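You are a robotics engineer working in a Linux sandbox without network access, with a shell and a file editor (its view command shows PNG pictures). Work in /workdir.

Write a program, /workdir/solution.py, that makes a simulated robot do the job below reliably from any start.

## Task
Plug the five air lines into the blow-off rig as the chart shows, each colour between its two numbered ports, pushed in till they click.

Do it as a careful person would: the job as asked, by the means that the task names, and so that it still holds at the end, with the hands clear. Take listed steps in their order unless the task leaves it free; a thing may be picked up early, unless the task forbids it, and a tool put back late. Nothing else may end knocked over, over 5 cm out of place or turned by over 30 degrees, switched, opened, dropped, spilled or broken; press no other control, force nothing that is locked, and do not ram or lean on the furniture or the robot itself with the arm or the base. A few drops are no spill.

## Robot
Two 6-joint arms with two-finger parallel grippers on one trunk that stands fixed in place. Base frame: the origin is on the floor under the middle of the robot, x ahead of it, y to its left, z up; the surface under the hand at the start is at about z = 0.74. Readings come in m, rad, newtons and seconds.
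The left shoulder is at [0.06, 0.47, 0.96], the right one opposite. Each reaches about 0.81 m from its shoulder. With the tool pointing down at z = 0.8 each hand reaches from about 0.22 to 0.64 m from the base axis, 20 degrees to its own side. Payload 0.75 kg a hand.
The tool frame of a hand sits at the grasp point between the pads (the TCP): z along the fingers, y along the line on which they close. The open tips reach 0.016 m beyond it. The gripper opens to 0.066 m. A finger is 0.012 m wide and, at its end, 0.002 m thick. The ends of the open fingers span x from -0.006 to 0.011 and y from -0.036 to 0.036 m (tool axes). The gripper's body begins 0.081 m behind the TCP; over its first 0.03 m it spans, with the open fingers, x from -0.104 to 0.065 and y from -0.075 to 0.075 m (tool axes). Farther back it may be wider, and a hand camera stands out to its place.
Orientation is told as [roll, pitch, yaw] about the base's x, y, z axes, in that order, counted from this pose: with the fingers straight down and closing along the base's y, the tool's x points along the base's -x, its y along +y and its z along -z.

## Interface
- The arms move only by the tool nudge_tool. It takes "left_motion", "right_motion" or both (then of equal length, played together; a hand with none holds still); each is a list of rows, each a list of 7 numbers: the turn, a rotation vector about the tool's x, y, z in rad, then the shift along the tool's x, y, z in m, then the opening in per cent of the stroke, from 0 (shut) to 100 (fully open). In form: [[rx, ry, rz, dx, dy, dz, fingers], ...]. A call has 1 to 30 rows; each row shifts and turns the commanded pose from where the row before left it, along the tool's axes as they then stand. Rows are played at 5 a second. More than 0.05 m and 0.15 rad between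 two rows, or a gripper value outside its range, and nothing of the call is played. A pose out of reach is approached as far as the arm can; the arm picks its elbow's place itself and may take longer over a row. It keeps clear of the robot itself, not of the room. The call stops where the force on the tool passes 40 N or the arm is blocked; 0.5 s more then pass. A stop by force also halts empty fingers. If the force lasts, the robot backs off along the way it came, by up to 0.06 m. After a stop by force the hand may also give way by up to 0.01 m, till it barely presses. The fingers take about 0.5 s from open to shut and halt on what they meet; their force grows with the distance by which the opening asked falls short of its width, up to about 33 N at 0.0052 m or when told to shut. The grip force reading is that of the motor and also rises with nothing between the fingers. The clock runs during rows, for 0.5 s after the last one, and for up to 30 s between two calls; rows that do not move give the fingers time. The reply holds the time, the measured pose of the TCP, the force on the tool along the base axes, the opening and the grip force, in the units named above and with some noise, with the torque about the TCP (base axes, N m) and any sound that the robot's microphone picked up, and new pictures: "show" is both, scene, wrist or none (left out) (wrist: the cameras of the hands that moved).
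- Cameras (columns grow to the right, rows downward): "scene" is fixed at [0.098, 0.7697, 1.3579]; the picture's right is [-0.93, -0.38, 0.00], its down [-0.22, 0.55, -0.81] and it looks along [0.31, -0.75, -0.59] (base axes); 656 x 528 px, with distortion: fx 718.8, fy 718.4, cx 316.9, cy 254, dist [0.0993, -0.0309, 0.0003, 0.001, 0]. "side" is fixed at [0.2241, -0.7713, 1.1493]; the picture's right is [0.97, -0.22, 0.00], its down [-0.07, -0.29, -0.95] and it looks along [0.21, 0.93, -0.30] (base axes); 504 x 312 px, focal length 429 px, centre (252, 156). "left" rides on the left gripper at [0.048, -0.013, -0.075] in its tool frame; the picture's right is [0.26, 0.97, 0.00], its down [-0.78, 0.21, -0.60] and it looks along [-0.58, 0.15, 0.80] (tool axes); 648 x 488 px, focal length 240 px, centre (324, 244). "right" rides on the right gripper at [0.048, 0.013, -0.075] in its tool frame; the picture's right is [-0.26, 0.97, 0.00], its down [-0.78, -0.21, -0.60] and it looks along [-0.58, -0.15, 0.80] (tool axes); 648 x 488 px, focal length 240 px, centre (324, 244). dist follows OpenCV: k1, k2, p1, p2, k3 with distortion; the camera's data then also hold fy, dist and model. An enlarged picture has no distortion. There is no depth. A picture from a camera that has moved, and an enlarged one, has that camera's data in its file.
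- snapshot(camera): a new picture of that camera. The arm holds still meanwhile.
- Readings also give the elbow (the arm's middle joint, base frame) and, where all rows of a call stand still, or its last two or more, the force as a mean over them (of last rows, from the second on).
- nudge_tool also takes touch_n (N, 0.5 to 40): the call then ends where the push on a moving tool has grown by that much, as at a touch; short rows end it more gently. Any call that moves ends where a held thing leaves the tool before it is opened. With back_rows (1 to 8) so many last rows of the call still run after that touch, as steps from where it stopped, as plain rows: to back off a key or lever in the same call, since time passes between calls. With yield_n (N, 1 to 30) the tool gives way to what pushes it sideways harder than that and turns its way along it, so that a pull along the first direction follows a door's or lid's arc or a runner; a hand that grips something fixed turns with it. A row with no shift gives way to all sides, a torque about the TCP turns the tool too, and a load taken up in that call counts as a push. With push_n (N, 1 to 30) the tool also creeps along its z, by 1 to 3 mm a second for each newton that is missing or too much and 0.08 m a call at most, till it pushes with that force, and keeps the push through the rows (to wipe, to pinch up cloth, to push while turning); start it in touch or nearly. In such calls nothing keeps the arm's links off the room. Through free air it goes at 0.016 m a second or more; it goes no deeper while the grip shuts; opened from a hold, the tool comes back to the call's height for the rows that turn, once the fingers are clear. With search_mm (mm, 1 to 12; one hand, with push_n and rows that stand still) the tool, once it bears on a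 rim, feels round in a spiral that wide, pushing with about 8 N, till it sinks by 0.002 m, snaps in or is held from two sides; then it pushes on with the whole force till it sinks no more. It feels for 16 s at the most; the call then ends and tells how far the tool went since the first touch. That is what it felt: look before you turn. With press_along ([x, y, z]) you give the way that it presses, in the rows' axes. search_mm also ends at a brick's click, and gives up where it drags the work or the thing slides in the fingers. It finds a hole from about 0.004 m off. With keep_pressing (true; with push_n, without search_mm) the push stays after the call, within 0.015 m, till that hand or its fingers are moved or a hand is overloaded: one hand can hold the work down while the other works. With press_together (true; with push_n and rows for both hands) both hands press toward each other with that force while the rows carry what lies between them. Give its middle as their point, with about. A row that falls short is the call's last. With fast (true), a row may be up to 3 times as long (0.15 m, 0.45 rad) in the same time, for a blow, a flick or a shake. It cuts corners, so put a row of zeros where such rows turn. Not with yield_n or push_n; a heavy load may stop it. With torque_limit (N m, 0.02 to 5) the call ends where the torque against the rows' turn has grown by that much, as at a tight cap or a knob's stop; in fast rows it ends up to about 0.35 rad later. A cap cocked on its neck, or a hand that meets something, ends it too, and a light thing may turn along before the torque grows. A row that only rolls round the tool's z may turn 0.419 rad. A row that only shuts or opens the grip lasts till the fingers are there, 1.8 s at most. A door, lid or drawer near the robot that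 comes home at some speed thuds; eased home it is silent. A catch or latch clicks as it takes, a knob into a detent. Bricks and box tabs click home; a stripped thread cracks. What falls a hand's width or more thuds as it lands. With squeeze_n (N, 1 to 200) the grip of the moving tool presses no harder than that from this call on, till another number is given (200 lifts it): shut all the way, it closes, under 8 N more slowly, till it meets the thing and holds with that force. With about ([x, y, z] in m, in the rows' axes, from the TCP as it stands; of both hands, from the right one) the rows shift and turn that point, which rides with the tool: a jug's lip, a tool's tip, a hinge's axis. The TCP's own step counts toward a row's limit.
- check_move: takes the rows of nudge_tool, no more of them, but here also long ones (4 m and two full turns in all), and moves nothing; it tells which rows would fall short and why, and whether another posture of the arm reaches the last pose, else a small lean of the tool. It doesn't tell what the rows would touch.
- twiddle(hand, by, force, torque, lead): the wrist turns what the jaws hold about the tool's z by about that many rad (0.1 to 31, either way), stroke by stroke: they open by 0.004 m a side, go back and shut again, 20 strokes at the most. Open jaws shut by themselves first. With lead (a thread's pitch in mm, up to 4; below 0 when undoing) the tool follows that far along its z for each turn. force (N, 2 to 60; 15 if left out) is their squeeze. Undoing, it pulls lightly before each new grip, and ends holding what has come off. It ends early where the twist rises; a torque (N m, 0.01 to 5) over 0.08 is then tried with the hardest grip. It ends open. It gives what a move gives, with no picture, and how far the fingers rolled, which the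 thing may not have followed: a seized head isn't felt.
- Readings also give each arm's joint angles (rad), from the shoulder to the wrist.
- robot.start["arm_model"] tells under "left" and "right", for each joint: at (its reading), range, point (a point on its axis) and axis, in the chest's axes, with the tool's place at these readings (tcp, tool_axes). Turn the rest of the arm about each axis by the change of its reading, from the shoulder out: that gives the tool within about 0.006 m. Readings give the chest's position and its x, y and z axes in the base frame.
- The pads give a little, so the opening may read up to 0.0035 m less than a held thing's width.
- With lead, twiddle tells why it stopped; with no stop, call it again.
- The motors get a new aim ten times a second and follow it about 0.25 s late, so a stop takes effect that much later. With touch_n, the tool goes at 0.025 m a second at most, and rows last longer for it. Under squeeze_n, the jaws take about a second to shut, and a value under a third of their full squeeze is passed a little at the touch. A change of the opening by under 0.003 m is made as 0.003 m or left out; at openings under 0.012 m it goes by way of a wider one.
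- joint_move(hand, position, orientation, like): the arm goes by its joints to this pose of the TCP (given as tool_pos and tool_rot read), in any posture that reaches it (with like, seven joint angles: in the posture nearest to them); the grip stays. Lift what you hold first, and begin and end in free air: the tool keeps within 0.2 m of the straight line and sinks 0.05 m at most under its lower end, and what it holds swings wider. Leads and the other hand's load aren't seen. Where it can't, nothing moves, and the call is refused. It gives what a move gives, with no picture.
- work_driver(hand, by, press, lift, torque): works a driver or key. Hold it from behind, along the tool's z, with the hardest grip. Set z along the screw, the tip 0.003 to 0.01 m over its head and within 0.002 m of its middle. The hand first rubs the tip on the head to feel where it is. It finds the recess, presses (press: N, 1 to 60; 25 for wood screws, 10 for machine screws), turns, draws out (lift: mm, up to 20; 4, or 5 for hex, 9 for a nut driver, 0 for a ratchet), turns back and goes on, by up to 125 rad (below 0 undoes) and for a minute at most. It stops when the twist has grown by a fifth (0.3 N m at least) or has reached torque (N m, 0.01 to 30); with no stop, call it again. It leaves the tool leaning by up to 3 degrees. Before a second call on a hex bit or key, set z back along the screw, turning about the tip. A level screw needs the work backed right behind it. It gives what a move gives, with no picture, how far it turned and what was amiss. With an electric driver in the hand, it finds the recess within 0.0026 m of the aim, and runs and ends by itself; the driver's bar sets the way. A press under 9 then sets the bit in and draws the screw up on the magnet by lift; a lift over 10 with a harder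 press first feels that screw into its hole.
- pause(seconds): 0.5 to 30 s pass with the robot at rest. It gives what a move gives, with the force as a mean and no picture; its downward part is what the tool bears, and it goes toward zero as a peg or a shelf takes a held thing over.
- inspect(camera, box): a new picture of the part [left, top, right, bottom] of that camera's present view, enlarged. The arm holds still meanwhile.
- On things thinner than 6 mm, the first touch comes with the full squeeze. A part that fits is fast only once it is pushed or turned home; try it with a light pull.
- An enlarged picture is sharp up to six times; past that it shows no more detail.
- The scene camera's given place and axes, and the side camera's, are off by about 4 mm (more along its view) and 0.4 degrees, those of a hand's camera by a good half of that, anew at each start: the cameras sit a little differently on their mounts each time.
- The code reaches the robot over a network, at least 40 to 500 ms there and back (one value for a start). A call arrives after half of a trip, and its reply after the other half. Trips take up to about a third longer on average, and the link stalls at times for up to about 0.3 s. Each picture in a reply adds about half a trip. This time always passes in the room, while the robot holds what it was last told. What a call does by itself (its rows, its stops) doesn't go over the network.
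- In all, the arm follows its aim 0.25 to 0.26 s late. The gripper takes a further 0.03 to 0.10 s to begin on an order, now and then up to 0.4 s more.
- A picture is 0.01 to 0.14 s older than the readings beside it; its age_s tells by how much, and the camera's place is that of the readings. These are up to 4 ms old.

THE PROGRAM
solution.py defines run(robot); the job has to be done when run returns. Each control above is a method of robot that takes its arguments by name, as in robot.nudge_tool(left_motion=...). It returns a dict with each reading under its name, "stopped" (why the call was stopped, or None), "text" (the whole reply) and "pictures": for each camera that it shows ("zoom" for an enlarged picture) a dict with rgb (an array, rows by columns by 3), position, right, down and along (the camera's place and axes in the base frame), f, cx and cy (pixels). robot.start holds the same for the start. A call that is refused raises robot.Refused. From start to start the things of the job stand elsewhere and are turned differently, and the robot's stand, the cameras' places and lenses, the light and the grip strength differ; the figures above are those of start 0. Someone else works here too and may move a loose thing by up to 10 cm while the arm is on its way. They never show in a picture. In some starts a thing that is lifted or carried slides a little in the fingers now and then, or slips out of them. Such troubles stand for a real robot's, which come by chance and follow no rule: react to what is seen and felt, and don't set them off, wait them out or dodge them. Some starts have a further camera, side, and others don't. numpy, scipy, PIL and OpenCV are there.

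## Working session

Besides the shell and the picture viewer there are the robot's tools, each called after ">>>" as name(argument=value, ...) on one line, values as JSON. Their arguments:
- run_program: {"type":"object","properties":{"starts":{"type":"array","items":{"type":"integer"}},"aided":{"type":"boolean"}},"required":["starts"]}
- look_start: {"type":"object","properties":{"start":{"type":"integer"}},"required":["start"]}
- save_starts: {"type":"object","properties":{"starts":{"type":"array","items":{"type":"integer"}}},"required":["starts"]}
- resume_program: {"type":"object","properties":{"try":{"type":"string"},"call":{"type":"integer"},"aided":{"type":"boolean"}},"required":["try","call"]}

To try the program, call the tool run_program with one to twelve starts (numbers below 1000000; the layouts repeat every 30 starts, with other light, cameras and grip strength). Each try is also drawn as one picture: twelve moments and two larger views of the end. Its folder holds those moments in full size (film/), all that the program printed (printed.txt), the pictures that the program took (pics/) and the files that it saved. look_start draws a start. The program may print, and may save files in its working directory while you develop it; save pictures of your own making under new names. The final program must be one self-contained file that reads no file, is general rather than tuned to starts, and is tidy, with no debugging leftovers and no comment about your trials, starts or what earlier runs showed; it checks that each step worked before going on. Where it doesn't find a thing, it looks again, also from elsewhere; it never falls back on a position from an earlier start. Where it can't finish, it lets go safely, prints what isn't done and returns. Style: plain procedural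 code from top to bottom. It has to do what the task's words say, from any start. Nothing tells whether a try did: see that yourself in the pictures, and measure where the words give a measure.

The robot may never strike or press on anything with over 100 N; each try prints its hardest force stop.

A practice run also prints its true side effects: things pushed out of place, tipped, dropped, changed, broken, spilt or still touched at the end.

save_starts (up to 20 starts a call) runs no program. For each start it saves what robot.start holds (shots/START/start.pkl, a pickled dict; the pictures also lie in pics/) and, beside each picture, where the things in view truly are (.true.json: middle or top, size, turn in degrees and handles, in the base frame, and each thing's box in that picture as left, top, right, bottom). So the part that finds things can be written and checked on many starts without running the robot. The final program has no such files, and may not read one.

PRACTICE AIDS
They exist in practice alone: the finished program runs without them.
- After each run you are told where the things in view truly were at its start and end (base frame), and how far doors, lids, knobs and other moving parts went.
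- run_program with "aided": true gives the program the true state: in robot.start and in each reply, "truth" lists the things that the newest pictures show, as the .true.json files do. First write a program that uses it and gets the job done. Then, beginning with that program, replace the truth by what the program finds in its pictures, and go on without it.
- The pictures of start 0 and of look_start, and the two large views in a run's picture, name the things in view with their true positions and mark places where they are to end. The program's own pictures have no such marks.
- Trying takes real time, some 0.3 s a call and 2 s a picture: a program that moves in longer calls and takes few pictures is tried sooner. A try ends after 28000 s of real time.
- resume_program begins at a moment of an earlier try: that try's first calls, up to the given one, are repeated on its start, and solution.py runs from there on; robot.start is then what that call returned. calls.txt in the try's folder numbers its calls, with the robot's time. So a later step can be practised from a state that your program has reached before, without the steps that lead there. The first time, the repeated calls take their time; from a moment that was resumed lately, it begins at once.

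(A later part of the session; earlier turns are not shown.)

```bash
cd /workdir; cat src/g_reach.py src/m_main.py src/trace.py expush.py exp5.py
```

```text
# ---------------------------------------------------------------- what each arm can reach

def heading(plug):
    return np.degrees(np.arctan2(plug[1, 0], plug[0, 0]))


def lying(x, y, yaw):
    return pose([x, y, BENCH + PLUG_FLAT], euler("z", yaw))


def in_port(port, depth=HOME_DEPTH, roll=0.0):
    return pose([depth - PLUG_TIP, PORT_Y[port], 0], euler("x", roll))


def grasp_pose(plug, tilt, skew=0.0, at=GRIP_AT):
    """The tool's pose with the fingertips on the bench on both sides of a plug."""
    tool = hand_pose([0, 0, 0], tilt, heading(plug) + skew)
    heel = np.r_[placed(plug, X * at)[:2], BENCH + 0.0003]
    return shifted(tool, heel - placed(tool, FINGER_HEEL))


def usual_hold(tilt):
    """A plug's pose in the hand that has taken it with this tilt."""
    return inverse(grasp_pose(lying(0, 0, 0), tilt)) @ lying(0, 0, 0)


def carrying_pose(held, plug):
    """The tool's pose that gives a held plug this place and axis; the plug's roll is the hand's."""
    axis = held[:3, 0]
    across = unit(Y - axis * axis[1])
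    return plug @ inverse(pose(held[:3, 3], np.array([axis, across, np.cross(axis, across)]).T))


def hand_outline():
    """Points on the edges of the hand with the fingers ajar, in the tool's frame."""
    edges = (((-0.003, 0.012, 0.016), (-0.029, 0.011, -0.047)),
             ((-0.003, 0.013, 0.016), (-0.029, 0.038, -0.047)),
             ((0.008, 0.013, 0.016), (0.028, 0.038, -0.047)),
             ((-0.022, 0.075, -0.078), (0.022, 0.075, -0.078)),
             ((-0.035, 0.075, -0.098), (-0.102, 0.02, -0.103)),
             ((0.045, 0.035, -0.076), (0.066, 0.035, -0.097)))
    half = np.concatenate([np.linspace(a, b, 12) for a, b in edges])
    return np.r_[half, half * [1, -1, 1]]


HAND_OUTLINE = hand_outline()


def room(tool, done):
    """How far the hand is from the rig, its gauge and the plugs in their ports."""
    x, y, z = placed(tool, HAND_OUTLINE).T
    gaps = [np.maximum(-x, z - 0.055), np.max([0.008 - x, 0.22 - y, z - 0.09], 0)]
    gaps += [np.linalg.norm([np.minimum(x + 0.027, 0), y - PORT_Y[port], z], axis=0) - PLUG_CORNER
             for port in done]
    return np.min(gaps)


def strain(arm, tool):
    """How awkward a pose is: near the shoulder's stop, or with the elbow or the wrist straight."""
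    joints = joints_for(arm, tool, EASY_JOINTS)
    if joints is None or joints[1] > arm["range"][1, 1] - 0.035 or joints[4] < 0.2:
        return np.inf
    return 3 * max(1.2 - joints[2], 0) + 4 * max(0.5 - joints[4], 0)


def grasp_strain(arm, tool, done):
    gap = room(tool, done)
    return np.inf if gap < 0.002 else 0.3 * strain(arm, tool) + 100 * max(0.007 - gap, 0)


def best_roll(arm, held, port):
    """The strain and the hand's roll with which an arm best puts a held plug into a port."""
    return min((strain(arm, carrying_pose(held, in_port(port, roll=roll))) + (roll / 55) ** 2, roll)
               for roll in -arm["side"] * np.array([0, 12, 22, 32]))


def port_strains(arm):
    """For each tilt and port, the strain of plugging in."""
    return {(tilt, port): best_roll(arm, usual_hold(tilt), port)[0] + (tilt / 20 - 1.1) ** 2
            for tilt in TILTS for port in PORT_Y}


def direct_way(arms, plug, port, done):
    """The least strain, arm and tilt with which one hand takes a plug to a port."""
    best = (np.inf, None, None)
    for arm in arms:
        for tilt in TILTS:
            cost = arm["strains"][tilt, port]
            if cost < best[0]:
                cost += grasp_strain(arm, grasp_pose(plug, tilt), done)
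            if cost < best[0]:
                best = (cost, arm, tilt)
    return best


# ---------------------------------------------------------------- what to do next

def hose_from(port, other_y, finished):
    """Where the hose from a port will lie, with the line's other end at other_y."""
    parts = np.linspace(0, 1, 24)
    depth = 0.185 - 0.15 * abs(other_y - PORT_Y[port]) if finished else 0.19
    bend = np.interp(parts, (0, 0.1, 0.35, 0.65, 0.9, 1), (0, 0.01, 0.1, 0.25, 0.365, 0.5))
    return np.c_[-0.036 - depth * parts, PORT_Y[port] + (other_y - PORT_Y[port]) * bend]


def covered(plug, hose):
    return ramp(-nearest(body_line(plug, -0.018, 0.022), hose), -0.03, -0.01)


def shut_in(plug, port):
    """How much a plug in this port would keep the fingers from a lying plug (0 to 1)."""
    grip = placed(plug, X * GRIP_AT)
    return ramp(grip[0], -0.065, -0.05) * ramp(-abs(grip[1] - PORT_Y[port]), -0.05, -0.035)


def share_out(plugs, done):
    """Which loose plug goes to which port: of a line's two, the left one to the left port."""
    shares = {}
    for colour, ports in CHART.items():
        ports = [port for port in ports if port not in done]
        poses = [plug["pose"] for plug in plugs if plug["colour"] == colour][:len(ports)]
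        if len(poses) < len(ports) and poses:
            ports = [min(ports, key=lambda port: abs(PORT_Y[port] - poses[0][1, 3]))]
        shares.update(zip(ports, sorted(poses, key=lambda plug: -placed(plug, -0.03 * X)[1])))
    return shares


def order_costs(shares, done):
    """For each port, the trouble still to come if it is filled next and the rest in the best order.
    Hoses should not come to lie over loose plugs, and a line's first move should spread its ends,
    or else it shoves the other end about."""
    def other_y(port):
        return shares[MATE[port]][1, 3] if MATE[port] in shares else PORT_Y[MATE[port]]

    harm = {(port, filled, finished): 3 * shut_in(plug, filled) + (filled != MATE[port]) * covered(
        plug, hose_from(filled, PORT_Y[MATE[filled]] if finished else other_y(filled), finished))
        for port, plug in shares.items() for filled in shares for finished in (False, True)}
    shove = {port: 1.5 * ramp((plug[1, 3] - PORT_Y[port]) * np.sign(MATE[port] - port), -0.02, 0.02)
             for port, plug in shares.items()}

    @functools.lru_cache(None)
    def costs(filled):
        ready = filled | done
        return {port: sum(harm[port, other, MATE[other] in ready] + 0.02 * (MATE[other] not in ready)
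                          for other in filled) + (MATE[port] not in ready) * shove[port]
                + min(costs(filled | {port}).values(), default=0)
                for port in shares if port not in filled}

    return costs(frozenset())


def way_to_lay(arms, shares, port, done, clutter, coming=None):
    """The best way to lay a plug on a free spot from which one hand takes it to its port, also once
    the port called coming is filled: (cost, arm, tilt, skew, spot)."""
    plug, filled = shares[port], done | {coming} - {None}
    others = [body_line(other, -0.03, PLUG_TIP) for key, other in shares.items() if key != port]
    others += [cells for colour, cells in clutter.items() if colour != COLOUR[port]]
    if coming:
        others.append(hose_from(coming, PORT_Y[MATE[coming]], MATE[coming] in done))
    things = cKDTree(np.concatenate(others + [[[1, 1]]]))
    anchor = shares.get(MATE[port], in_port(MATE[port]))[:2, 3]
    spots = []
    for x, y, yaw in np.mgrid[-0.17:-0.06:0.02, -0.32:0.33:0.016, -20:21:20].reshape(3, -1).T:
        spot = lying(x, y, yaw)
        gap = things.query(body_line(spot, -0.02, 0.022))[0].min()
        closing = (y - plug[1, 3]) * np.sign(port - MATE[port])
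        if np.linalg.norm(anchor - [x, y]) < 0.33:
            spots.append((50 * max(0.03 - gap, 0) + 3 * np.linalg.norm((spot - plug)[:2, 3])
                          + 8 * max(closing, 0) + abs(yaw) / 100, x, y, yaw))
    grasps = [(grasp_strain(arm, grasp_pose(plug, tilt, skew), done) + abs(skew) / 25
               + (tilt / 20 - 1) ** 2, arm, tilt, skew)
              for arm in arms for tilt in (10, 20, 30, 40) for skew in (0, -22, 22)]
    grasps = sorted((grasp for grasp in grasps if np.isfinite(grasp[0])), key=lambda grasp: grasp[0])
    best = (np.inf, None, None, None, None)
    for cost, x, y, yaw in sorted(spots):
        if not grasps or cost + grasps[0][0] > best[0]:
            break
        spot = lying(x, y, yaw)
        near = [arm for arm in arms if arm["side"] * (y - arm["base"][1, 3]) > -0.12]
        cost += direct_way(near, spot, port, filled)[0]
        for first, arm, tilt, skew in grasps:
            if cost + first < best[0] and any(arm is other for other in near):
                total = cost + first + grasp_strain(arm, grasp_pose(spot, tilt), done)
                best = (total, arm, tilt, skew, spot) if total < best[0] else best
    return best


def next_move(arms, shares, done, clutter, mishaps):
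    """The port whose plug is moved next, with the arm, tilt and skew that take it and the spot to
    lay it on (None: straight into the port). None if no plug can be taken."""
    costs = order_costs(shares, done)
    for port in sorted(shares, key=lambda port: costs[port] + 0.7 * mishaps[port]):
        cost, arm, tilt = direct_way(arms, shares[port], port, done)
        move = (port, arm, tilt, 0, None)
        if cost > 0.7 + min(arm["strains"][tilt, port] for arm in arms for tilt in TILTS):
            way = way_to_lay(arms, shares, port, done, clutter)
            if way[0] + 0.3 < cost:
                return (port, *way[1:])
        if not np.isfinite(cost):
            continue
        for other, plug in shares.items():
            if other != port and shut_in(plug, port) > 0.4 and mishaps[other] < 2:
                way = way_to_lay(arms, shares, other, done, clutter, port)
                if np.isfinite(way[0]):
                    return (other, *way[1:])
        return move
    return None


# ---------------------------------------------------------------- the job

def get_ready(robot):
    """Find the rig, learn both arms' errors and leave them at their lookouts."""
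    start = robot.start
    arms = [new_arm(start, hand) for hand in ("left", "right")]
    rig, score = search_rig([start["pictures"][name] for name in ("scene", "side") if name in start["pictures"]])
    say(rig[:3, 3], score)
    trace("base", rig=rig)
    for arm in arms:
        arm["base"] = inverse(rig)
        take_readings(arm, start)
        arm["aim"] = arm["joints"]
    for arm in arms:
        fly(robot, arm, lookout(arm))
    for arm in arms:
        calibrate(robot, arm)
        fly(robot, arm, lookout(arm))
        arm["strains"] = port_strains(arm)
    return arms


def plug_all(robot, arms, done):
    mishaps = dict.fromkeys(PORT_Y, 0)
    for turn in range(30):
        if len(done) == len(PORT_Y):
            break
        shares, clutter = survey(robot, arms, done)
        move = next_move(arms, shares, done, clutter, mishaps)
        if move is None:
            say("TROUBLE no move", {k: mm(p[:2, 3]) + [int(heading(p))] for k, p in shares.items()})
            break
        port, arm, tilt, skew, spot = move
        arms.sort(key=lambda other: other is not arm)
        say("==", turn, COLOUR[port], port, arm["hand"], tilt, skew, mm(shares[port][:2, 3]), int(heading(shares[port])), "relay to %s" % (mm(spot[:2, 3]) + [int(heading(spot))]) if spot is not None else "", "t", arm["reply"]["time"], "call", CALLS[0])
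        trace("turn", arms=copy.deepcopy([{k: v for k, v in a.items() if k not in ("lens", "reply")} for a in arms]), shares=shares, done=set(done), clutter=clutter, mishaps=dict(mishaps), call=CALLS[0], move=(port, arm["hand"], tilt, skew, spot))
        try:
            held = pick(robot, arm, COLOUR[port], shares[port], tilt, skew)
            if spot is None:
                plug_in(robot, arm, held, port)
                done.add(port)
            else:
                lay_down(robot, arm, held, spot)
        except Trouble as trouble:
            say("TROUBLE", turn, port, trouble)
            mishaps[port] += 1
            empty_hand(robot, arm)
            if mishaps[port] > 3:
                break
    fly(robot, arms[0], lookout(arms[0]))


def job(robot):
    done = set()
    arms = get_ready(robot)
    plug_all(robot, arms, done)
    say("END", sorted(set(PORT_Y) - done), "t", arms[0]["reply"]["time"])

import pickle, time
np.set_printoptions(precision=4, suppress=True, linewidth=170)
LOG = []
def trace(tag, arm=None, picture=None, **info):
    if picture is not None:
        picture = {k: v for k, v in picture.items() if k != "rgb"} | {"png": cv2.imencode(".png", picture["rgb"])[1] if not LOG or not any(e["picture"] is not None and e["picture"].get("id") is picture["rgb"] for e in LOG[-8:]) else None, "id": picture["rgb"]}
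    if arm is not None:
        arm = {k: (v.copy() if isinstance(v, np.ndarray) else v) for k, v in arm.items() if k not in ("lens", "reply")} | {"text": arm["reply"]["text"], "time": arm["reply"].get("time")}
        if tag == "send": arm = {k: arm[k] for k in ("hand", "joints", "aim", "text", "time", "grip")}
    LOG.append(dict(tag=tag, arm=arm, picture=picture, **info))
    for e in LOG[-10:-9]:
        if e["picture"]: e["picture"].pop("id", None)
def dump():
    for e in LOG:
        if e["picture"]: e["picture"].pop("id", None)
    pickle.dump(LOG, open("log.pkl", "wb"))
def mm(v): return np.round(np.array(v) * 1000, 1).tolist()
def deg(v): return np.round(np.degrees(v), 1).tolist()
SAID = []
def say(*a): SAID.append(" ".join(map(str, a))); trace("say", text=SAID[-1])
import copy
TRUTH, CALLS = [None], [0]
def show(arm, held, port, tag):
    r, h = arm["reply"], arm["hand"]
    say("  ", tag, mm(tip_offset(arm, held, port)), deg((true_tool(arm) @ held)[1:3, 0]), r.get(h + "_mean force") or r[h + "_wrist_force"], r[h + "_moment"], mm(arm["aim"] - arm["joints"]), (r["stopped"] or "")[:70], [l for l in r["text"].split("\n") if l.startswith("heard")])
class Watch:
    def __init__(self, robot): self.robot = robot; self.start = robot.start; self.Refused = robot.Refused
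    def __getattr__(self, name):
        def call(**k):
            r = getattr(self.robot, name)(**k); CALLS[0] += 1
            if r.get("truth"): TRUTH[0] = [t for t in r["truth"] if t["name"].endswith("plug")]
            if r.get("stopped"): say("  STOP", name, r["stopped"][:150])
            return r
        return call
def run(robot):
    try: job(Watch(robot))
    finally:
        dump()
        open("say.txt", "w").write("\n".join(SAID))
        print("; ".join(l[:70] for l in SAID if l.startswith(("TROUBLE", "NOCLICK", "END"))))

def restore(robot, path, index):
    e = pickle.load(open(path, "rb"))[index]
    arm = e["arm"]; arm["reply"] = robot.start
    arm["lens"] = pickle.load(open("/workdir/shots/0/start.pkl", "rb"))["pictures"][arm["hand"]]
    return arm, e["plug"], e["port"]
K_OLD, K_NEW = np.array([140.0, 210.0, 400.0, 60.0, 145.0, 30.0]), np.array([150.0, 215.0, 470.0, 56.0, 130.0, 30.0])
def snapped(arm): return "snap" in arm["reply"]["text"]
def enter(robot, arm, held, port):
    show(arm, held, port, "start")
    for depth in (0.001, 0.004):
        slide(robot, arm, (X * depth - tip_offset(arm, held, port)) * [1, 0.7, 0.7], loaded=True, rest=2); show(arm, held, port, "in")
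def stepwise(robot, arm, held, port, K, top=35):
    global STIFFNESS
    STIFFNESS = K; enter(robot, arm, held, port)
    for push in np.arange(2.5, top + 0.1, 2.5):
        aside = tip_offset(arm, held, port) * [0, 1, 1]
        ok = nudge(robot, arm, 0.0007 * X - 0.7 * aside, 2.5 * X - 800 * aside); show(arm, held, port, push)
        if snapped(arm) or not ok: break
    return snapped(arm), push, ok
def pull_out(robot, arm, held, port):
    ease_off(robot, arm, -X)
    for i in range(14):
        offset = tip_offset(arm, held, port); show(arm, held, port, "out")
        if offset[0] < 0.008: break
        if not nudge(robot, arm, -0.0007 * X - 0.7 * offset * [0, 1, 1], -2.5 * X - 800 * offset * [0, 1, 1]): break
    ease_off(robot, arm, -X)
    if tip_offset(arm, held, port)[0] > 0.009: return False
    glide(robot, arm, placed(held, X * PLUG_TIP), np.array([-0.008, PORT_Y[port], 0]), 4)
    return True
def trials(robot, arm, held, port, plan):
    for name, method in plan:
        result = method(robot, arm, held, port); r = arm["reply"]
        line = "R %s %s d=%.1f" % (name, result, tip_offset(arm, held, port)[0] * 1000)
        if not pull_out(robot, arm, held, port): say(line, "STUCK"); break
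        held = look_at_held(robot, arm, held); say(line, mm(held[:3, 3]), deg(held[:3, 0]))
        held = line_up(robot, arm, held, port)
def loaded_aim(arm, aim, shift, force, roll=0.0):
    turn, rates = arm["base"][:3, :3].T, forward(arm, arm["joints"])[1]
    return aim + np.linalg.solve(rates, np.r_[turn @ shift, 0, 0, 0]) + rates[:3].T @ turn @ force / STIFFNESS + np.r_[0, 0, 0, 0, 0, roll]
def wiggle(robot, arm, held, port, roll=0.0, side=0.0, up=0.0, top=30):
    enter(robot, arm, held, port)
    for push in np.arange(2.5, top + 0.1, 2.5):
        aside = tip_offset(arm, held, port) * [0, 1, 1]
        end = loaded_aim(arm, arm["aim"], 0.0007 * X - 0.7 * aside, 2.5 * X - 800 * aside)
        aims = [end]
        if push >= 10:
            aims = [loaded_aim(arm, end, 0 * X, side * s * Y + up * c * Z, roll * s) for s, c in ((1, 0), (1, 1), (0, 1), (-1, 0), (-1, -1), (0, -1), (0, 0))]
        ok = send(robot, arm, [forward(arm, a)[0] for a in aims], rest=2, loaded=True); show(arm, held, port, push)
        if snapped(arm) or not ok: break
    return snapped(arm), float(push), ok
def brisk(robot, arm, held, port, start=10, top=32):
    r = stepwise(robot, arm, held, port, K_NEW, start)
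    ok = nudge(robot, arm, 0.004 * X, (top - start) * X); show(arm, held, port, top)
    return snapped(arm), top, ok
def biased(robot, arm, held, port, y, z, top=30):
    enter(robot, arm, held, port); ds = []
    for push in np.arange(2.5, top + 0.1, 2.5):
        aside = tip_offset(arm, held, port) * [0, 1, 1] - np.array([0, y, z]) / 1000
        ok = nudge(robot, arm, 0.0007 * X - 0.7 * aside, 2.5 * X - 800 * aside); show(arm, held, port, push)
        ds.append(mm(tip_offset(arm, held, port)))
        if snapped(arm) or not ok: break
    return snapped(arm), float(push), ok, [d[0] for d in ds[3:]], ds[-2][1:]
def pull_to(robot, arm, held, port):
    ease_off(robot, arm, -X)
    for i in range(14):
        offset = tip_offset(arm, held, port); show(arm, held, port, "out")
        if offset[0] < 0.0085: break
        if not nudge(robot, arm, -0.0005 * X - 0.7 * offset * [0, 1, 1], -2.5 * X - 800 * offset * [0, 1, 1]): ease_off(robot, arm, -X)
    ease_off(robot, arm, -X)
def seen_depth(robot, arm, port, roll):
    picture = close_look(robot, arm, true_tool(arm) @ true_seat(arm), np.r_[plug_box(in_port(port, 0.008)), port_box(port)])
    camera = locate_camera(arm, picture)[0]; image = channels(picture)
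    fits = [fit_plug(picture, image, camera, in_port(port, d, roll), in_port(port, d, roll), spread_of(0.003, 0.0004, 0.0004, 0.2, 0.01, 0.01), (2, 1.5, 1, 0.7, 0.5)) for d in (0.002, 0.005, 0.008, 0.011, 0.014)]
    plug, score = max(fits, key=lambda f: f[1]); say(" depth", mm(placed(plug, X * PLUG_TIP) - [0, PORT_Y[port], 0]), round(score, 2))
    return placed(plug, X * PLUG_TIP)[0]
def regrip(robot, arm, held, port, tilt, roll):
    pull_to(robot, arm, held, port)
    depth = tip_offset(arm, held, port)[0]
    if depth < 0.003: 
        glide(robot, arm, placed(held, X * PLUG_TIP), np.array([-0.008, PORT_Y[port], 0]), 3); return look_at_held(robot, arm, held)
    set_grip(robot, arm, AJAR + 3)
    depth = seen_depth(robot, arm, port, roll); held = usual_hold(tilt)
    travel(robot, arm, [carrying_pose(held, in_port(port, depth + 0.004, roll))], onward=-X)
    for i in range(3): glide(robot, arm, placed(held, X * PLUG_TIP), np.array([depth + 0.001 * (2 - i), PORT_Y[port], 0]), 1)
    set_grip(robot, arm, 0)
    glide(robot, arm, placed(held, X * PLUG_TIP), np.array([-0.006, PORT_Y[port], 0]), 5)
    return look_at_held(robot, arm, held)
def trials(robot, arm, held, port, plan, tilt=20):
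    roll = best_roll(arm, held, port)[1]
    for name, method in plan:
        before = (mm(held[:3, 3]), deg(held[2:3, 0]))
        result = method(robot, arm, held, port)
        say("R %s %s d=%.1f" % (name, result, tip_offset(arm, held, port)[0] * 1000), *before)
        held = line_up(robot, arm, regrip(robot, arm, held, port, tilt, roll), port)
def play(robot, arm, steps):
    aims = [forward(arm, loaded_aim(arm, arm["aim"], s * X, f * X))[0] for s, f in steps]
    return send(robot, arm, aims, rest=2, loaded=True)
def ramped(robot, arm, held, port, top=28, rows=8):
    enter(robot, arm, held, port)
    ok = play(robot, arm, [(0.008 * t, top * t) for t in np.linspace(0, 1, rows + 1)[1:]]); show(arm, held, port, top)
    return snapped(arm), top, ok
def taps(robot, arm, held, port):
    r = biased(robot, arm, held, port, 0, 0, 15); ds = []
    for push in (17.5, 20, 22.5, 25, 27.5, 30):
        if snapped(arm): break
        aside = tip_offset(arm, held, port) * [0, 1, 1]
        nudge(robot, arm, -0.7 * aside, -800 * aside)
        ok = play(robot, arm, [(0, -8), (0.0007, 2.5), (0, -8), (0.0007, 2.5)]); show(arm, held, port, push); ds.append(mm(tip_offset(arm, held, port))[0])
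        if not ok: break
    return snapped(arm), push, ok, ds
def job(robot):
    arm, held, port = restore(robot, "/workdir/runs/014_start0/log.pkl", 66)
    try: trials(robot, arm, held, port, [("taps", taps), ("ramp", ramped), ("base", lambda *a: biased(*a, 0, 0)), ("low", lambda *a: biased(*a, 0, -0.8))] * 3)
    except Trouble as t: say("R trouble", t)
```

```bash
cd /workdir; cat src/c_fit.py src/d_rig.py src/e_plug.py; cat t30.py pushes.py
```

```text
# ---------------------------------------------------------------- fitting edges to pictures

def project(picture, points):
    """Pixels of points given in the camera's frame."""
    flat = points[..., :2] / np.maximum(points[..., 2:], 1e-3)
    if "dist" in picture:
        radius = np.minimum((flat ** 2).sum(-1, keepdims=True), 1)
        flat = flat * (1 + picture["dist"][0] * radius + picture["dist"][1] * radius ** 2)
    return flat * [picture["f"], picture.get("fy", picture["f"])] + [picture["cx"], picture["cy"]]


def sample(image, pixels):
    """The image's values at the pixels; nan outside of it."""
    grid = pixels.reshape(-1, pixels.shape[-2], 2).astype(np.float32)
    parts = [cv2.remap(image, grid[first:first + 30000], None, cv2.INTER_LINEAR,
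                       borderMode=cv2.BORDER_CONSTANT, borderValue=(np.nan,) * 4)
             for first in range(0, len(grid), 30000)]
    return np.concatenate(parts).reshape(*pixels.shape[:-1], -1)


def channels(picture, blur=0.8):
    """Brightness, red less green, green less blue, and a mark on large dark parts (the hands)."""
    rgb = cv2.GaussianBlur(picture["rgb"].astype(np.float32), (0, 0), blur)
    size = int(picture["f"] / 240 * 4) * 2 + 1
    dark = (cv2.GaussianBlur(rgb.max(2), (0, 0), 1.5) < 58).astype(np.uint8)
    dark = cv2.morphologyEx(dark, cv2.MORPH_OPEN, np.ones((size + 4, size + 4), np.uint8))
    dark = cv2.dilate(dark, np.ones((size, size), np.uint8))
    return np.dstack([rgb.mean(2), rgb[..., 0] - rgb[..., 1], rgb[..., 1] - rgb[..., 2],
                      dark.astype(np.float32)])


def find_edges(image, pixels, normals, rises, reach):
    """How far along its normal each edge lies, and how plainly it shows (0 to 1). rises weighs
    the channels that grow along the normal; without it, any change of colour counts."""
    steps = np.arange(-reach - 1.5, reach + 1.6, 0.5)
    values = sample(image, pixels[:, None] + normals[:, None] * steps[:, None])
    inside = np.isfinite(values).all((1, 2))
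    values = np.nan_to_num(values)
    slopes, steps = values[:, 4:, :3] - values[:, :-4, :3], steps[2:-2]
    if rises is None:
        slopes = np.linalg.norm(slopes, axis=2)
    else:
        slopes = np.maximum((slopes * rises[:, None]).sum(2), 0) * (values[:, 2:-2, 3] < 0.5)
    peaks = (slopes[:, 1:-1] >= slopes[:, 2:]) & (slopes[:, 1:-1] >= slopes[:, :-2])
    merit = np.sqrt(slopes[:, 1:-1]) * peaks * np.exp(-(steps[1:-1] / reach) ** 2)
    best, each = merit.argmax(1) + 1, np.arange(len(pixels))
    before, top, after = (slopes[each, best + side] for side in (-1, 0, 1))
    fine = 0.25 * np.clip((after - before) / np.maximum(2 * top - before - after, 1e-3), -2, 2)
    plain = np.clip((top - 3.5) / 14, 0, 1) * peaks[each, best - 1] * inside
    return steps[best] + fine, plain, inside & (values[:, len(steps) // 2 + 2, 3] < 0.5)


def fit_pose(picture, image, edges, seen, first, expected, doubt, reaches):
    """Refine a pose till a model's edges lie on the picture's.

    edges(pose) gives the model's points, a direction across or along each edge, and the rises;
    seen(pose, points) puts them in the camera's frame. Gives the pose, the doubt that is left and
    how well each edge point agrees (0 to 1, nan where it is out of sight)."""
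    now, prior = first, np.linalg.inv(doubt)
    for reach in reaches:
        points, along, across, rises = edges(now)
        pixels = project(picture, seen(now, points))
        normals = unit(project(picture, seen(now, points + along * 1e-4)) - pixels) @ [[0, -1], [1, 0]]
        if rises is not None:
            inward = project(picture, seen(now, points + across * 1e-4)) - pixels
            normals *= np.sign((inward * normals).sum(1))[:, None]
        offsets, plain, clear = find_edges(image, pixels, normals, rises, reach)
        found, scale = pixels + normals * offsets[:, None], max(0.35 * reach, 0.6)
        rates = np.stack([((project(picture, seen(moved(now, step), points)) - pixels)
                           * normals).sum(1) / 1e-5 for step in np.eye(6) * 1e-5], 1)
        for _ in range(3):
            miss = ((found - project(picture, seen(now, points))) * normals).sum(1)
            weights = plain / (1 + (miss / scale) ** 2) ** 2 / scale ** 2
            sureness = rates.T @ (rates * weights[:, None]) + prior
            pull = rates.T @ (weights * miss) + prior @ change_to(now, expected)
            now = moved(now, np.linalg.solve(sureness, pull))
    agreement = plain * np.exp(-0.5 * (miss / scale) ** 2)
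    if rises is not None:
        agreement = np.where(clear, agreement, np.nan)
    return now, np.linalg.inv(sureness), agreement


def from_camera(camera, points):
    return placed(inverse(camera), points)


def spaced(a, b, count):
    return list(np.linspace(a, b, 2 * count + 1)[1::2])


def spread_of(*sizes):
    return np.diag(np.square(sizes))


# ---------------------------------------------------------------- the rig

def rig_edges():
    """Points on the edges of the rig's face: place, direction along the edge, direction across it
    and what rises that way."""
    brighter, warmer, rows = (1, 0, 0), (0, 1, 1), []

    def frame(middle, half, top, bottom, wide, high):
        corners = [np.array([0, middle + y, z]) for y, z in
                   ((half, top), (-half, top), (-half, bottom), (half, bottom))]
        for index, (inward, count) in enumerate(((-Z, wide), (Y, high), (Z, wide), (-Y, high))):
            for point in spaced(corners[index], corners[(index + 1) % 4], count):
                rows.append((point, np.cross(inward, X), inward, brighter))

    for y in PORT_Y.values():
        for count, radius, sense in ((16, 0.008, -1), (8, 0.0043, 1)):
            for angle in (np.arange(count) + 0.5) * 2 * np.pi / count:
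                out = np.array([0, np.cos(angle), np.sin(angle)])
                rows.append(([0.0004, y, 0] + out * radius, np.cross(out, X), out * sense, warmer))
        frame(y, 0.01115, 0.033, 0.0147, 4, 4)
    for first, last, half in NAME_PLATES:
        frame((PORT_Y[first] + PORT_Y[last]) / 2, half, -0.01775, -0.02835, int(half / 0.0036), 2)
    for point in spaced([0.0017, 0.29, BENCH], [0.0017, -0.29, BENCH], 60):
        rows.append((point, Y, -Z, warmer))
    return [np.array(column, float) for column in zip(*rows)]


RIG_EDGES = rig_edges()


def contrast(picture, image, pairs, rises):
    """For each trial, how many pairs of points (camera frame) straddle an edge as they should."""
    values = sample(image, project(picture, pairs).reshape(len(pairs), -1, 2))
    values = values.reshape(len(pairs), -1, 2, 4)
    rise = ((values[:, :, 0, :3] - values[:, :, 1, :3]) * rises).sum(2)
    return np.nansum(np.clip(rise / 30, -1, 1) * (values[..., 3].sum(2) < 0.1), 1)


def straddling(step):
    points, _, across, rises = (column[::step] for column in RIG_EDGES)
    return np.stack([points + across * 0.002, points - across * 0.002], 1), rises


def search_rig(pictures):
    """The rig's pose in the base frame, roughly, from pictures of the fixed cameras."""
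    pairs, rises = straddling(3)
    for middle, half in ((PORT_Y[4], 0.06), ((PORT_Y[6] + PORT_Y[7]) / 2, 0.04)):
        for side in (1, -1):
            for x in np.linspace(0.01, 0.055, 6):
                edge = np.array([x, middle + side * half, 0.038])
                pairs = np.r_[pairs, [[edge + side * 0.012 * Y, edge - side * 0.012 * Y]]]
                rises = np.r_[rises, [[0, 1, 1]]]
    images = [channels(picture, 1.2) for picture in pictures]
    grid = np.mgrid[0.44:0.68:0.004, -0.2:0.2:0.004, 0:1].reshape(3, -1).T
    grid[:, 2] = BENCH_IN_BASE - BENCH
    trials = []
    for yaw in np.arange(-7.5, 7.6, 1.5):
        points = (pairs @ euler("z", yaw).T)[None] + grid[:, None, None]
        scores = sum(contrast(picture, image, from_camera(camera_pose(picture), points), rises)
                     for picture, image in zip(pictures, images))
        trials.append((scores.max(), yaw, scores.argmax()))
    score, yaw, index = max(trials)
    return pose(grid[index], euler("z", yaw)), score


def search_turn(picture, camera):
    """The turn of a hand camera, within some degrees, that best puts the rig where it is seen."""
    pairs, rises = straddling(2)
    pairs = from_camera(camera, pairs)
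    turns = np.radians(np.mgrid[-7:7.1:0.6, -7:7.1:0.6, -6:6.1:1.5].reshape(3, -1).T)
    turns = Rotation.from_rotvec(turns).as_matrix()
    scores = contrast(picture, channels(picture, 1.5), pairs[None] @ turns[:, None], rises)
    return camera @ pose(turn=turns[scores.argmax()])


def locate_camera(arm, picture, search=False):
    """The camera's true pose from the rig in its picture, which also teaches the arm's errors.
    Also tells whether the rig was seen."""
    expected, rates = expected_camera(arm)
    doubt = rates @ arm["doubt"] @ rates.T + spread_of(*[0.0004] * 3, *[0.0012] * 3)
    zoom = picture["f"] / 240
    reaches = np.array([8, 6, 4, 3, 2, 2] if search else [5, 3.5, 2.5, 2]) * zoom ** 0.6
    first = search_turn(picture, expected) if search else expected
    camera, left, agreement = fit_pose(picture, channels(picture), lambda _: RIG_EDGES, from_camera,
                                       first, expected, doubt, reaches)
    count, change = np.nansum(agreement), change_to(expected, camera)
    share, surprise = count / max(np.isfinite(agreement).sum(), 1), change @ np.linalg.solve(doubt, change)
    trace("rig", arm, picture, camera=camera, count=count, share=share, surprise=surprise, change=change)
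    if count < (80 if search else 15) or share < 0.25 or surprise > 60:
        return expected, False
    learn(arm, rates, doubt, change, left + spread_of(*[0.0001] * 3, *[0.0005] * 3))
    return camera, True


def locate_fingers(arm, picture):
    """Learn how the camera sits on the hand from the outline of the open fingertips."""
    rows = []
    for side, corners in ((-arm["side"], ((5.0, 43.8), (8.0, 34.8), (-2.7, 33.4), (-12.0, 36.8))),
                          (arm["side"], ((5.4, 43.9), (7.7, 34.1), (-1.4, 33.2), (-9.7, 38.8)))):
        corners = np.array([(x, side * y, 16) for x, y in corners]) / 1000
        for a, b in zip(corners, corners[1:]):
            for point in spaced(a, b, 8)[1:-1]:
                out = unit(np.cross(b - a, Z))
                rows.append((point, b - a, out * np.sign(out @ (point - corners.mean(0))), (1, 0, 0)))
    outline = [np.array(column, float) for column in zip(*rows)]
    image = channels(picture)
    image[..., 0], image[..., 3] = 60 * np.log(image[..., 0] + 10), 0
    expected, rates = true_seat(arm), np.eye(39)[33:]
    doubt = rates @ arm["doubt"] @ rates.T + spread_of(*[0.0004] * 3, *[0.001] * 3)
    seat, left, agreement = fit_pose(picture, image, lambda _: outline, from_camera,
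                                     expected, expected, doubt, (12, 9, 6, 4, 3, 2))
    trace("fingers", arm, picture, change=change_to(expected, seat), share=np.nanmean(agreement))
    if np.nanmean(agreement) < 0.5:
        return False
    learn(arm, rates, doubt, change_to(expected, seat), left)
    return True


# ---------------------------------------------------------------- one plug

def behind_hexagon(points, eye):
    """Which points of a plug its own body hides from the eye (all in the plug's frame)."""
    angles = np.radians(np.arange(30, 360, 60))
    faces = np.r_[np.c_[0 * angles, np.cos(angles), np.sin(angles)], [X, -X]]
    limits = np.r_[[PLUG_FLAT] * 6, PLUG_FRONT, -PLUG_BACK] - 0.0002
    rates = (eye - points) @ faces.T
    parts = (limits - points @ faces.T) / np.where(np.abs(rates) < 1e-9, 1e-9, rates)
    return np.where(rates < 0, parts, 0).max(1) < np.where(rates > 0, parts, 1).min(1)


def plug_edges(eye):
    """Points on the edges of a plug that show from the eye, and the direction of each edge."""
    points, along = [], []

    def edge(a, b, count):
        points.extend(np.linspace(0.85 * a + 0.15 * b, 0.15 * a + 0.85 * b, count))
        along.extend([unit(b - a)] * count)

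    def corner(x, index):
        angle = index * np.pi / 3
        return np.array([x, PLUG_CORNER * np.cos(angle), PLUG_CORNER * np.sin(angle)])

    facing = [unit(corner(0, k) + corner(0, k + 1)) @ eye > 0.011 for k in range(6)]
    for k in range(6):
        if facing[k] or facing[k - 1]:
            edge(corner(0, k), corner(PLUG_FRONT, k), 5)
            edge(corner(0, k), corner(PLUG_BACK, k), 6)
        if facing[k]:
            edge(corner(0, k), corner(0, k + 1), 4)
            edge(corner(PLUG_FRONT, k), corner(PLUG_FRONT, k + 1), 4)
        if facing[k] != (eye[0] < PLUG_BOOT):
            edge(corner(PLUG_BACK, k), corner(PLUG_BACK, k + 1), 4)
    up = unit(eye * [0, 1, 1])
    side = np.cross(X, up)
    for sense in (side, -side):
        edge(X * PLUG_FRONT + sense * NIPPLE, X * (PLUG_TIP - 0.003) + sense * NIPPLE, 9)
        edge(X * PLUG_BACK + sense * 0.0041, X * PLUG_BOOT + sense * 0.0031, 3)
    for angle in np.linspace(-0.9, 0.9, 5):
        points.append(X * PLUG_TIP + (up * np.cos(angle) + side * np.sin(angle)) * 0.002)
        along.append(side * np.cos(angle) - up * np.sin(angle))
    points, along = np.array(points), np.array(along)
    shown = ~behind_hexagon(points, eye)
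    return points[shown], along[shown], None, None


def fit_plug(picture, image, camera, first, expected, doubt, reaches):
    """Refine a plug's pose; reaches are in mm. Gives the pose and how well it agrees (0 to 1)."""
    scale = picture["f"] / np.linalg.norm(first[:3, 3] - camera[:3, 3]) / 1000
    plug, _, agreement = fit_pose(
        picture, image, lambda now: plug_edges(from_camera(now, camera[:3, 3])),
        lambda now, points: placed(inverse(camera) @ now, points),
        first, expected, doubt, np.maximum(np.array(reaches) * scale, 1.5))
    return plug, agreement.mean()


def close_look(robot, arm, camera, points, least=150):
    """An enlarged picture from the hand camera of the part that holds these points."""
    lens = arm["lens"]
    pixels = project(lens, from_camera(camera, points))
    height, width = lens["rgb"].shape[:2]
    low, high = pixels.min(0), pixels.max(0)
    size = np.array([width, height]) * min(max(*((high - low) / [width, height]), least / width), 1)
    corner = np.clip((low + high - size) / 2, 0, [width, height] - size)
    box = np.round(np.r_[corner, corner + size]).astype(int).tolist()
    return robot.inspect(camera=arm["hand"], box=box)["pictures"]["zoom"]

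from dev import *
import sys
L=load_log(sys.argv[1]); calls=open(f'runs/{sys.argv[1]}/calls.txt').read().split('\n')
print(calls[:2])
head=''
for i,e in enumerate(L):
    if e['tag']=='say' and e['text'].startswith('== '): head=e['text']
    if e['tag']=='say' and e['text'].startswith('   start') and int(head.split()[1])<int(sys.argv[2]):
        h=[k for k in range(i) if L[k]['tag']=='held'][-1]
        t=L[h]['arm']['time']; print(head[:40],'entry',h,'time',t,[c[:40] for c in calls if f'{t:.1f}' in c[:30]][:2])
import sys,re,glob,numpy as np
def pushes(p):
    for b in open(p+'/say.txt').read().split('\n== ')[1:]:
        head=' '.join(b.split('\n')[0].split()[:5])
        for part in b.split('\n roll')[1:]:
            L=part.split('\n'); rows=[]
            for l in L:
                if l.startswith('   ') and not l.startswith(('   start','   out')):
                    v=re.findall(r'\[([^\]]*)\]',l); rows.append(dict(tag=l.split()[0],off=eval(v[0]),ang=eval(v[1]),F=eval(v[2]),M=eval(v[3]),dq=eval(v[4]),snap='snap' in l,stop='stopped' in l))
            if rows: yield dict(run=p[5:],head=head,roll=int(L[0].split()[0]),q=eval(L[0][L[0].index('['):]),rows=rows)
if __name__=='__main__':
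  for p in sys.argv[1:]:
    for u in pushes(p):
        r=u['rows']
        print(u['head'],'r',u['roll'],'el',u['q'][2],'Fx',[round(-x['F'][0]) for x in r[1:]],'ff',r[-1]['tag'],'d',r[-2]['off'][0],r[-1]['off'][0],'ang',r[0]['ang'],'SNAP' if r[-1]['snap'] else '-','STOP' if r[-1]['stop'] else '')
```

```bash
cd /workdir; cat dev.py | head -60; for r in 019 020; do echo == $r; grep "^R " runs/${r}_start0/say.txt | cut -c1-220; done; grep -n "start" runs/019_start0/say.txt | head -20
```

```text
from solution import *
import solution as S
def load_log(run):
    L=pickle.load(open(f'runs/{run}/log.pkl','rb')); last=None
    for e in L:
        p=e['picture']
        if p is not None:
            if p.get('png') is not None: last=p['png']
            else: p['png']=last
    return L
def pic(e):
    p=dict(e['picture']); p['rgb']=cv2.imdecode(p['png'],1); return p
def view(p,text='',flip=True):
    im=(p['rgb'] if isinstance(p,dict) else p)[...,::-1]
    im=(im[::-1,::-1] if flip else im).copy(); cv2.putText(im,text,(5,20),0,0.6,(0,255,255),2); return im
def montage(ims,cols,path='v/a.png',scale=1):
    ims=[cv2.resize(i,(ims[0].shape[1],ims[0].shape[0])) for i in ims]
    while len(ims)%cols: ims.append(ims[0]*0)
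    m=np.vstack([np.hstack(ims[i:i+cols]) for i in range(0,len(ims),cols)])
    cv2.imwrite(path,cv2.resize(m,None,fx=scale,fy=scale,interpolation=cv2.INTER_AREA))
def turns(L):
    out=[]
    for e in L:
        if e['tag']=='say' and e['text'].startswith('== '): out.append([])
        if out: out[-1].append(e)
    return out
def ortho(p,camera,z=BENCH+0.008,xs=(0.01,-0.27),ys=(0.42,-0.42),step=0.001):
    x,y=np.meshgrid(np.arange(xs[0],xs[1],-step),np.arange(ys[0],ys[1],-step),indexing='ij')
    px=project(p,from_camera(camera,np.dstack([x,y,x*0+z])))
    return cv2.remap(p['rgb'],px.astype(np.float32),None,cv2.INTER_LINEAR)
def true_rig(rig):
    return pose([0.5435 if rig[0,3]>0.52 else 0.4935, round((rig[1,3]-0.008)/0.05)*0.05+0.008, BENCH_IN_BASE-BENCH])
def true_plugs(truth,rig):
    return [(t['name'].split()[0],inverse(true_rig(rig))@pose(t['centre'],euler('z',t['yaw']-90))@pose(-0.0015*X)) for t in truth if t['name'].endswith('plug')]
PAL=np.array([[0,200,0],[30,90,255],[255,230,0],[255,0,0],[255,255,255]],np.float32)
def paint_im(l):
    im=np.clip(np.nan_to_num(l[...,:5])@PAL,0,255); im[np.isnan(l[...,0])]=70; return im.astype(np.uint8)
== 019
== 020
R taps (False, 25, False, [10.1, 10.7, 11.2, 11.0]) d=11.0 [-0.7, -0.2, 12.8] [17.7]
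R ramp (False, 28, False) d=10.5 [-1.8, -0.2, 15.7] [15.7]
R base (False, 22.5, False, [8.8, 8.9, 9.2, 9.6, 11.4, 11.7], [0.0, -0.2]) d=11.7 [-1.5, -0.1, 16.2] [15.1]
R low (True, 25.0, True, [9.0, 9.9, 10.3, 10.6, 11.3, 12.9, 15.6], [-0.3, -0.7]) d=15.6 [-2.8, -0.3, 15.7] [14.9]
R taps (False, 30, True, [10.6, 13.7, 15.5, 15.7, 15.8, 15.9]) d=15.9 [-1.6, -0.2, 16.0] [15.4]
R ramp (False, 28, False) d=10.3 [-2.6, -0.1, 15.0] [15.3]
R base (False, 22.5, False, [6.3, 8.6, 8.9, 9.4, 9.8, 10.1], [0.3, 0.8]) d=10.1 [-2.7, -0.3, 15.4] [15.3]
R low (True, 20.0, True, [9.5, 10.8, 11.6, 14.1, 15.9], [0.5, 0.2]) d=15.9 [-2.3, -0.1, 14.6] [18.3]
R trouble the plug sits badly in the hand
2:   start [-2.6, -0.5, 0.2] [-0.2, 0.2] [-15.1, 11.9, 1.7] [-0.22, -0.28, -0.02] [-4.0, 0.3, 0.9, 5.6, -0.3, 1.0]  []
```

```bash
cd /workdir; sed -n 1,45p runs/019_start0/say.txt | cut -c1-170
```

```text
 held 0.61 [-0.1, 0.0, 0.1] [-0.1, -0.1, -0.0] [(45, 0.55, [0.3, -0.0, 0.1])] tip [-2.5, -0.5, 0.1] [-0.2, 0.2]
   start [-2.6, -0.5, 0.2] [-0.2, 0.2] [-15.1, 11.9, 1.7] [-0.22, -0.28, -0.02] [-4.0, 0.3, 0.9, 5.6, -0.3, 1.0]  []
   in [1.1, -0.1, 0.2] [-0.1, 0.2] [-15.01, 12.23, 2.24] [-0.21, -0.27, -0.03] [-3.8, 1.2, -0.9, 5.6, 2.6, -0.6]  []
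   in [3.6, 0.1, -0.1] [-0.1, 0.1] [-15.25, 12.5, 2.43] [-0.19, -0.24, -0.03] [-3.9, 0.6, 1.2, 4.2, -2.3, -0.1]  []
 held 0.58 [0.2, -0.0, -0.2] [-0.2, 1.4, -0.4] [(47, 0.53, [-0.1, -0.1, -0.1])] tip [3.3, 0.2, -0.7] [0.1, -1.4]
   2.5 [4.1, 0.2, -0.5] [-0.0, 0.1] [-16.48, 11.75, 1.51] [-0.24, -0.14, -0.09] [-11.2, -2.9, 1.4, 6.0, -7.6, -5.4]  []
   5.0 [5.3, -0.2, -0.1] [-0.0, -0.1] [-20.35, 12.6, 1.31] [-0.17, -0.22, -0.05] [-15.5, -7.4, 4.4, -3.6, -13.8, -1.2]  []
   7.5 [7.6, -0.0, -0.1] [-0.1, 0.2] [-18.78, 8.94, 1.14] [0.19, 0.4, -0.1] [-20.6, -10.9, 4.9, -7.0, -11.8, 1.3]  []
 held 0.57 [1.4, -0.2, -1.1] [0.2, 7.8, -2.1] [(57, 0.51, [0.1, 0.2, 0.1])] tip [5.7, 0.0, -3.0] [0.2, -7.8]
   10.0 [8.5, -0.1, 0.0] [-0.4, 0.3] [-16.91, 5.44, -0.71] [-0.17, 0.2, -0.14] [-27.0, -12.0, 2.1, -9.2, -12.3, 6.8]  []
   12.5 [8.8, -0.2, 0.1] [-0.4, 0.4] [-14.55, 1.8, -0.27] [0.22, 0.52, -0.09] [-34.6, -12.0, -2.4, -10.5, -11.8, 3.8]  []
 held 0.54 [1.0, -0.1, -0.7] [0.1, 6.6, -1.8] [(54, 0.6, [-0.0, 0.3, 0.1])] tip [7.5, 0.1, -2.6] [-0.1, -6.3]
   15.0 [9.4, 0.0, 0.1] [-0.4, 0.4] [-25.29, 8.53, -0.94] [-0.18, -0.14, -0.24] [-41.0, -12.7, -4.3, -14.6, -14.1, 3.7]  []
   17.5 [9.6, 0.0, 0.1] [-0.4, 0.4] [-27.03, 7.27, -1.46] [-0.31, 0.06, -0.17] [-47.8, -12.6, -8.2, -18.2, -15.5, 2.8]  []
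 held 0.55 [-0.3, 0.1, 0.6] [-0.2, -0.0, -0.2] [(53, 0.59, [-0.1, 0.1, 0.0])] tip [10.0, 0.2, -0.4] [-0.1, 0.4]
   20.0 [10.0, -0.1, -0.1] [-0.2, 0.3] [-23.92, 2.73, -0.47] [0.17, 0.65, -0.06] [-54.5, -14.8, -7.2, -22.2, -21.1, -1.9]  []
   22.5 [10.5, -0.3, -0.1] [-0.5, 0.4] [-34.89, 9.2, -0.66] [-0.19, -0.18, -0.19] [-61.1, -15.4, -11.6, -27.0, -19.8, 4.3]  []
 held 0.56 [-0.0, 0.1, 0.3] [-0.1, 1.5, -0.3] [(54, 0.49, [0.0, 0.3, 0.2])] tip [10.6, -0.2, -1.0] [-0.4, -1.1]
```

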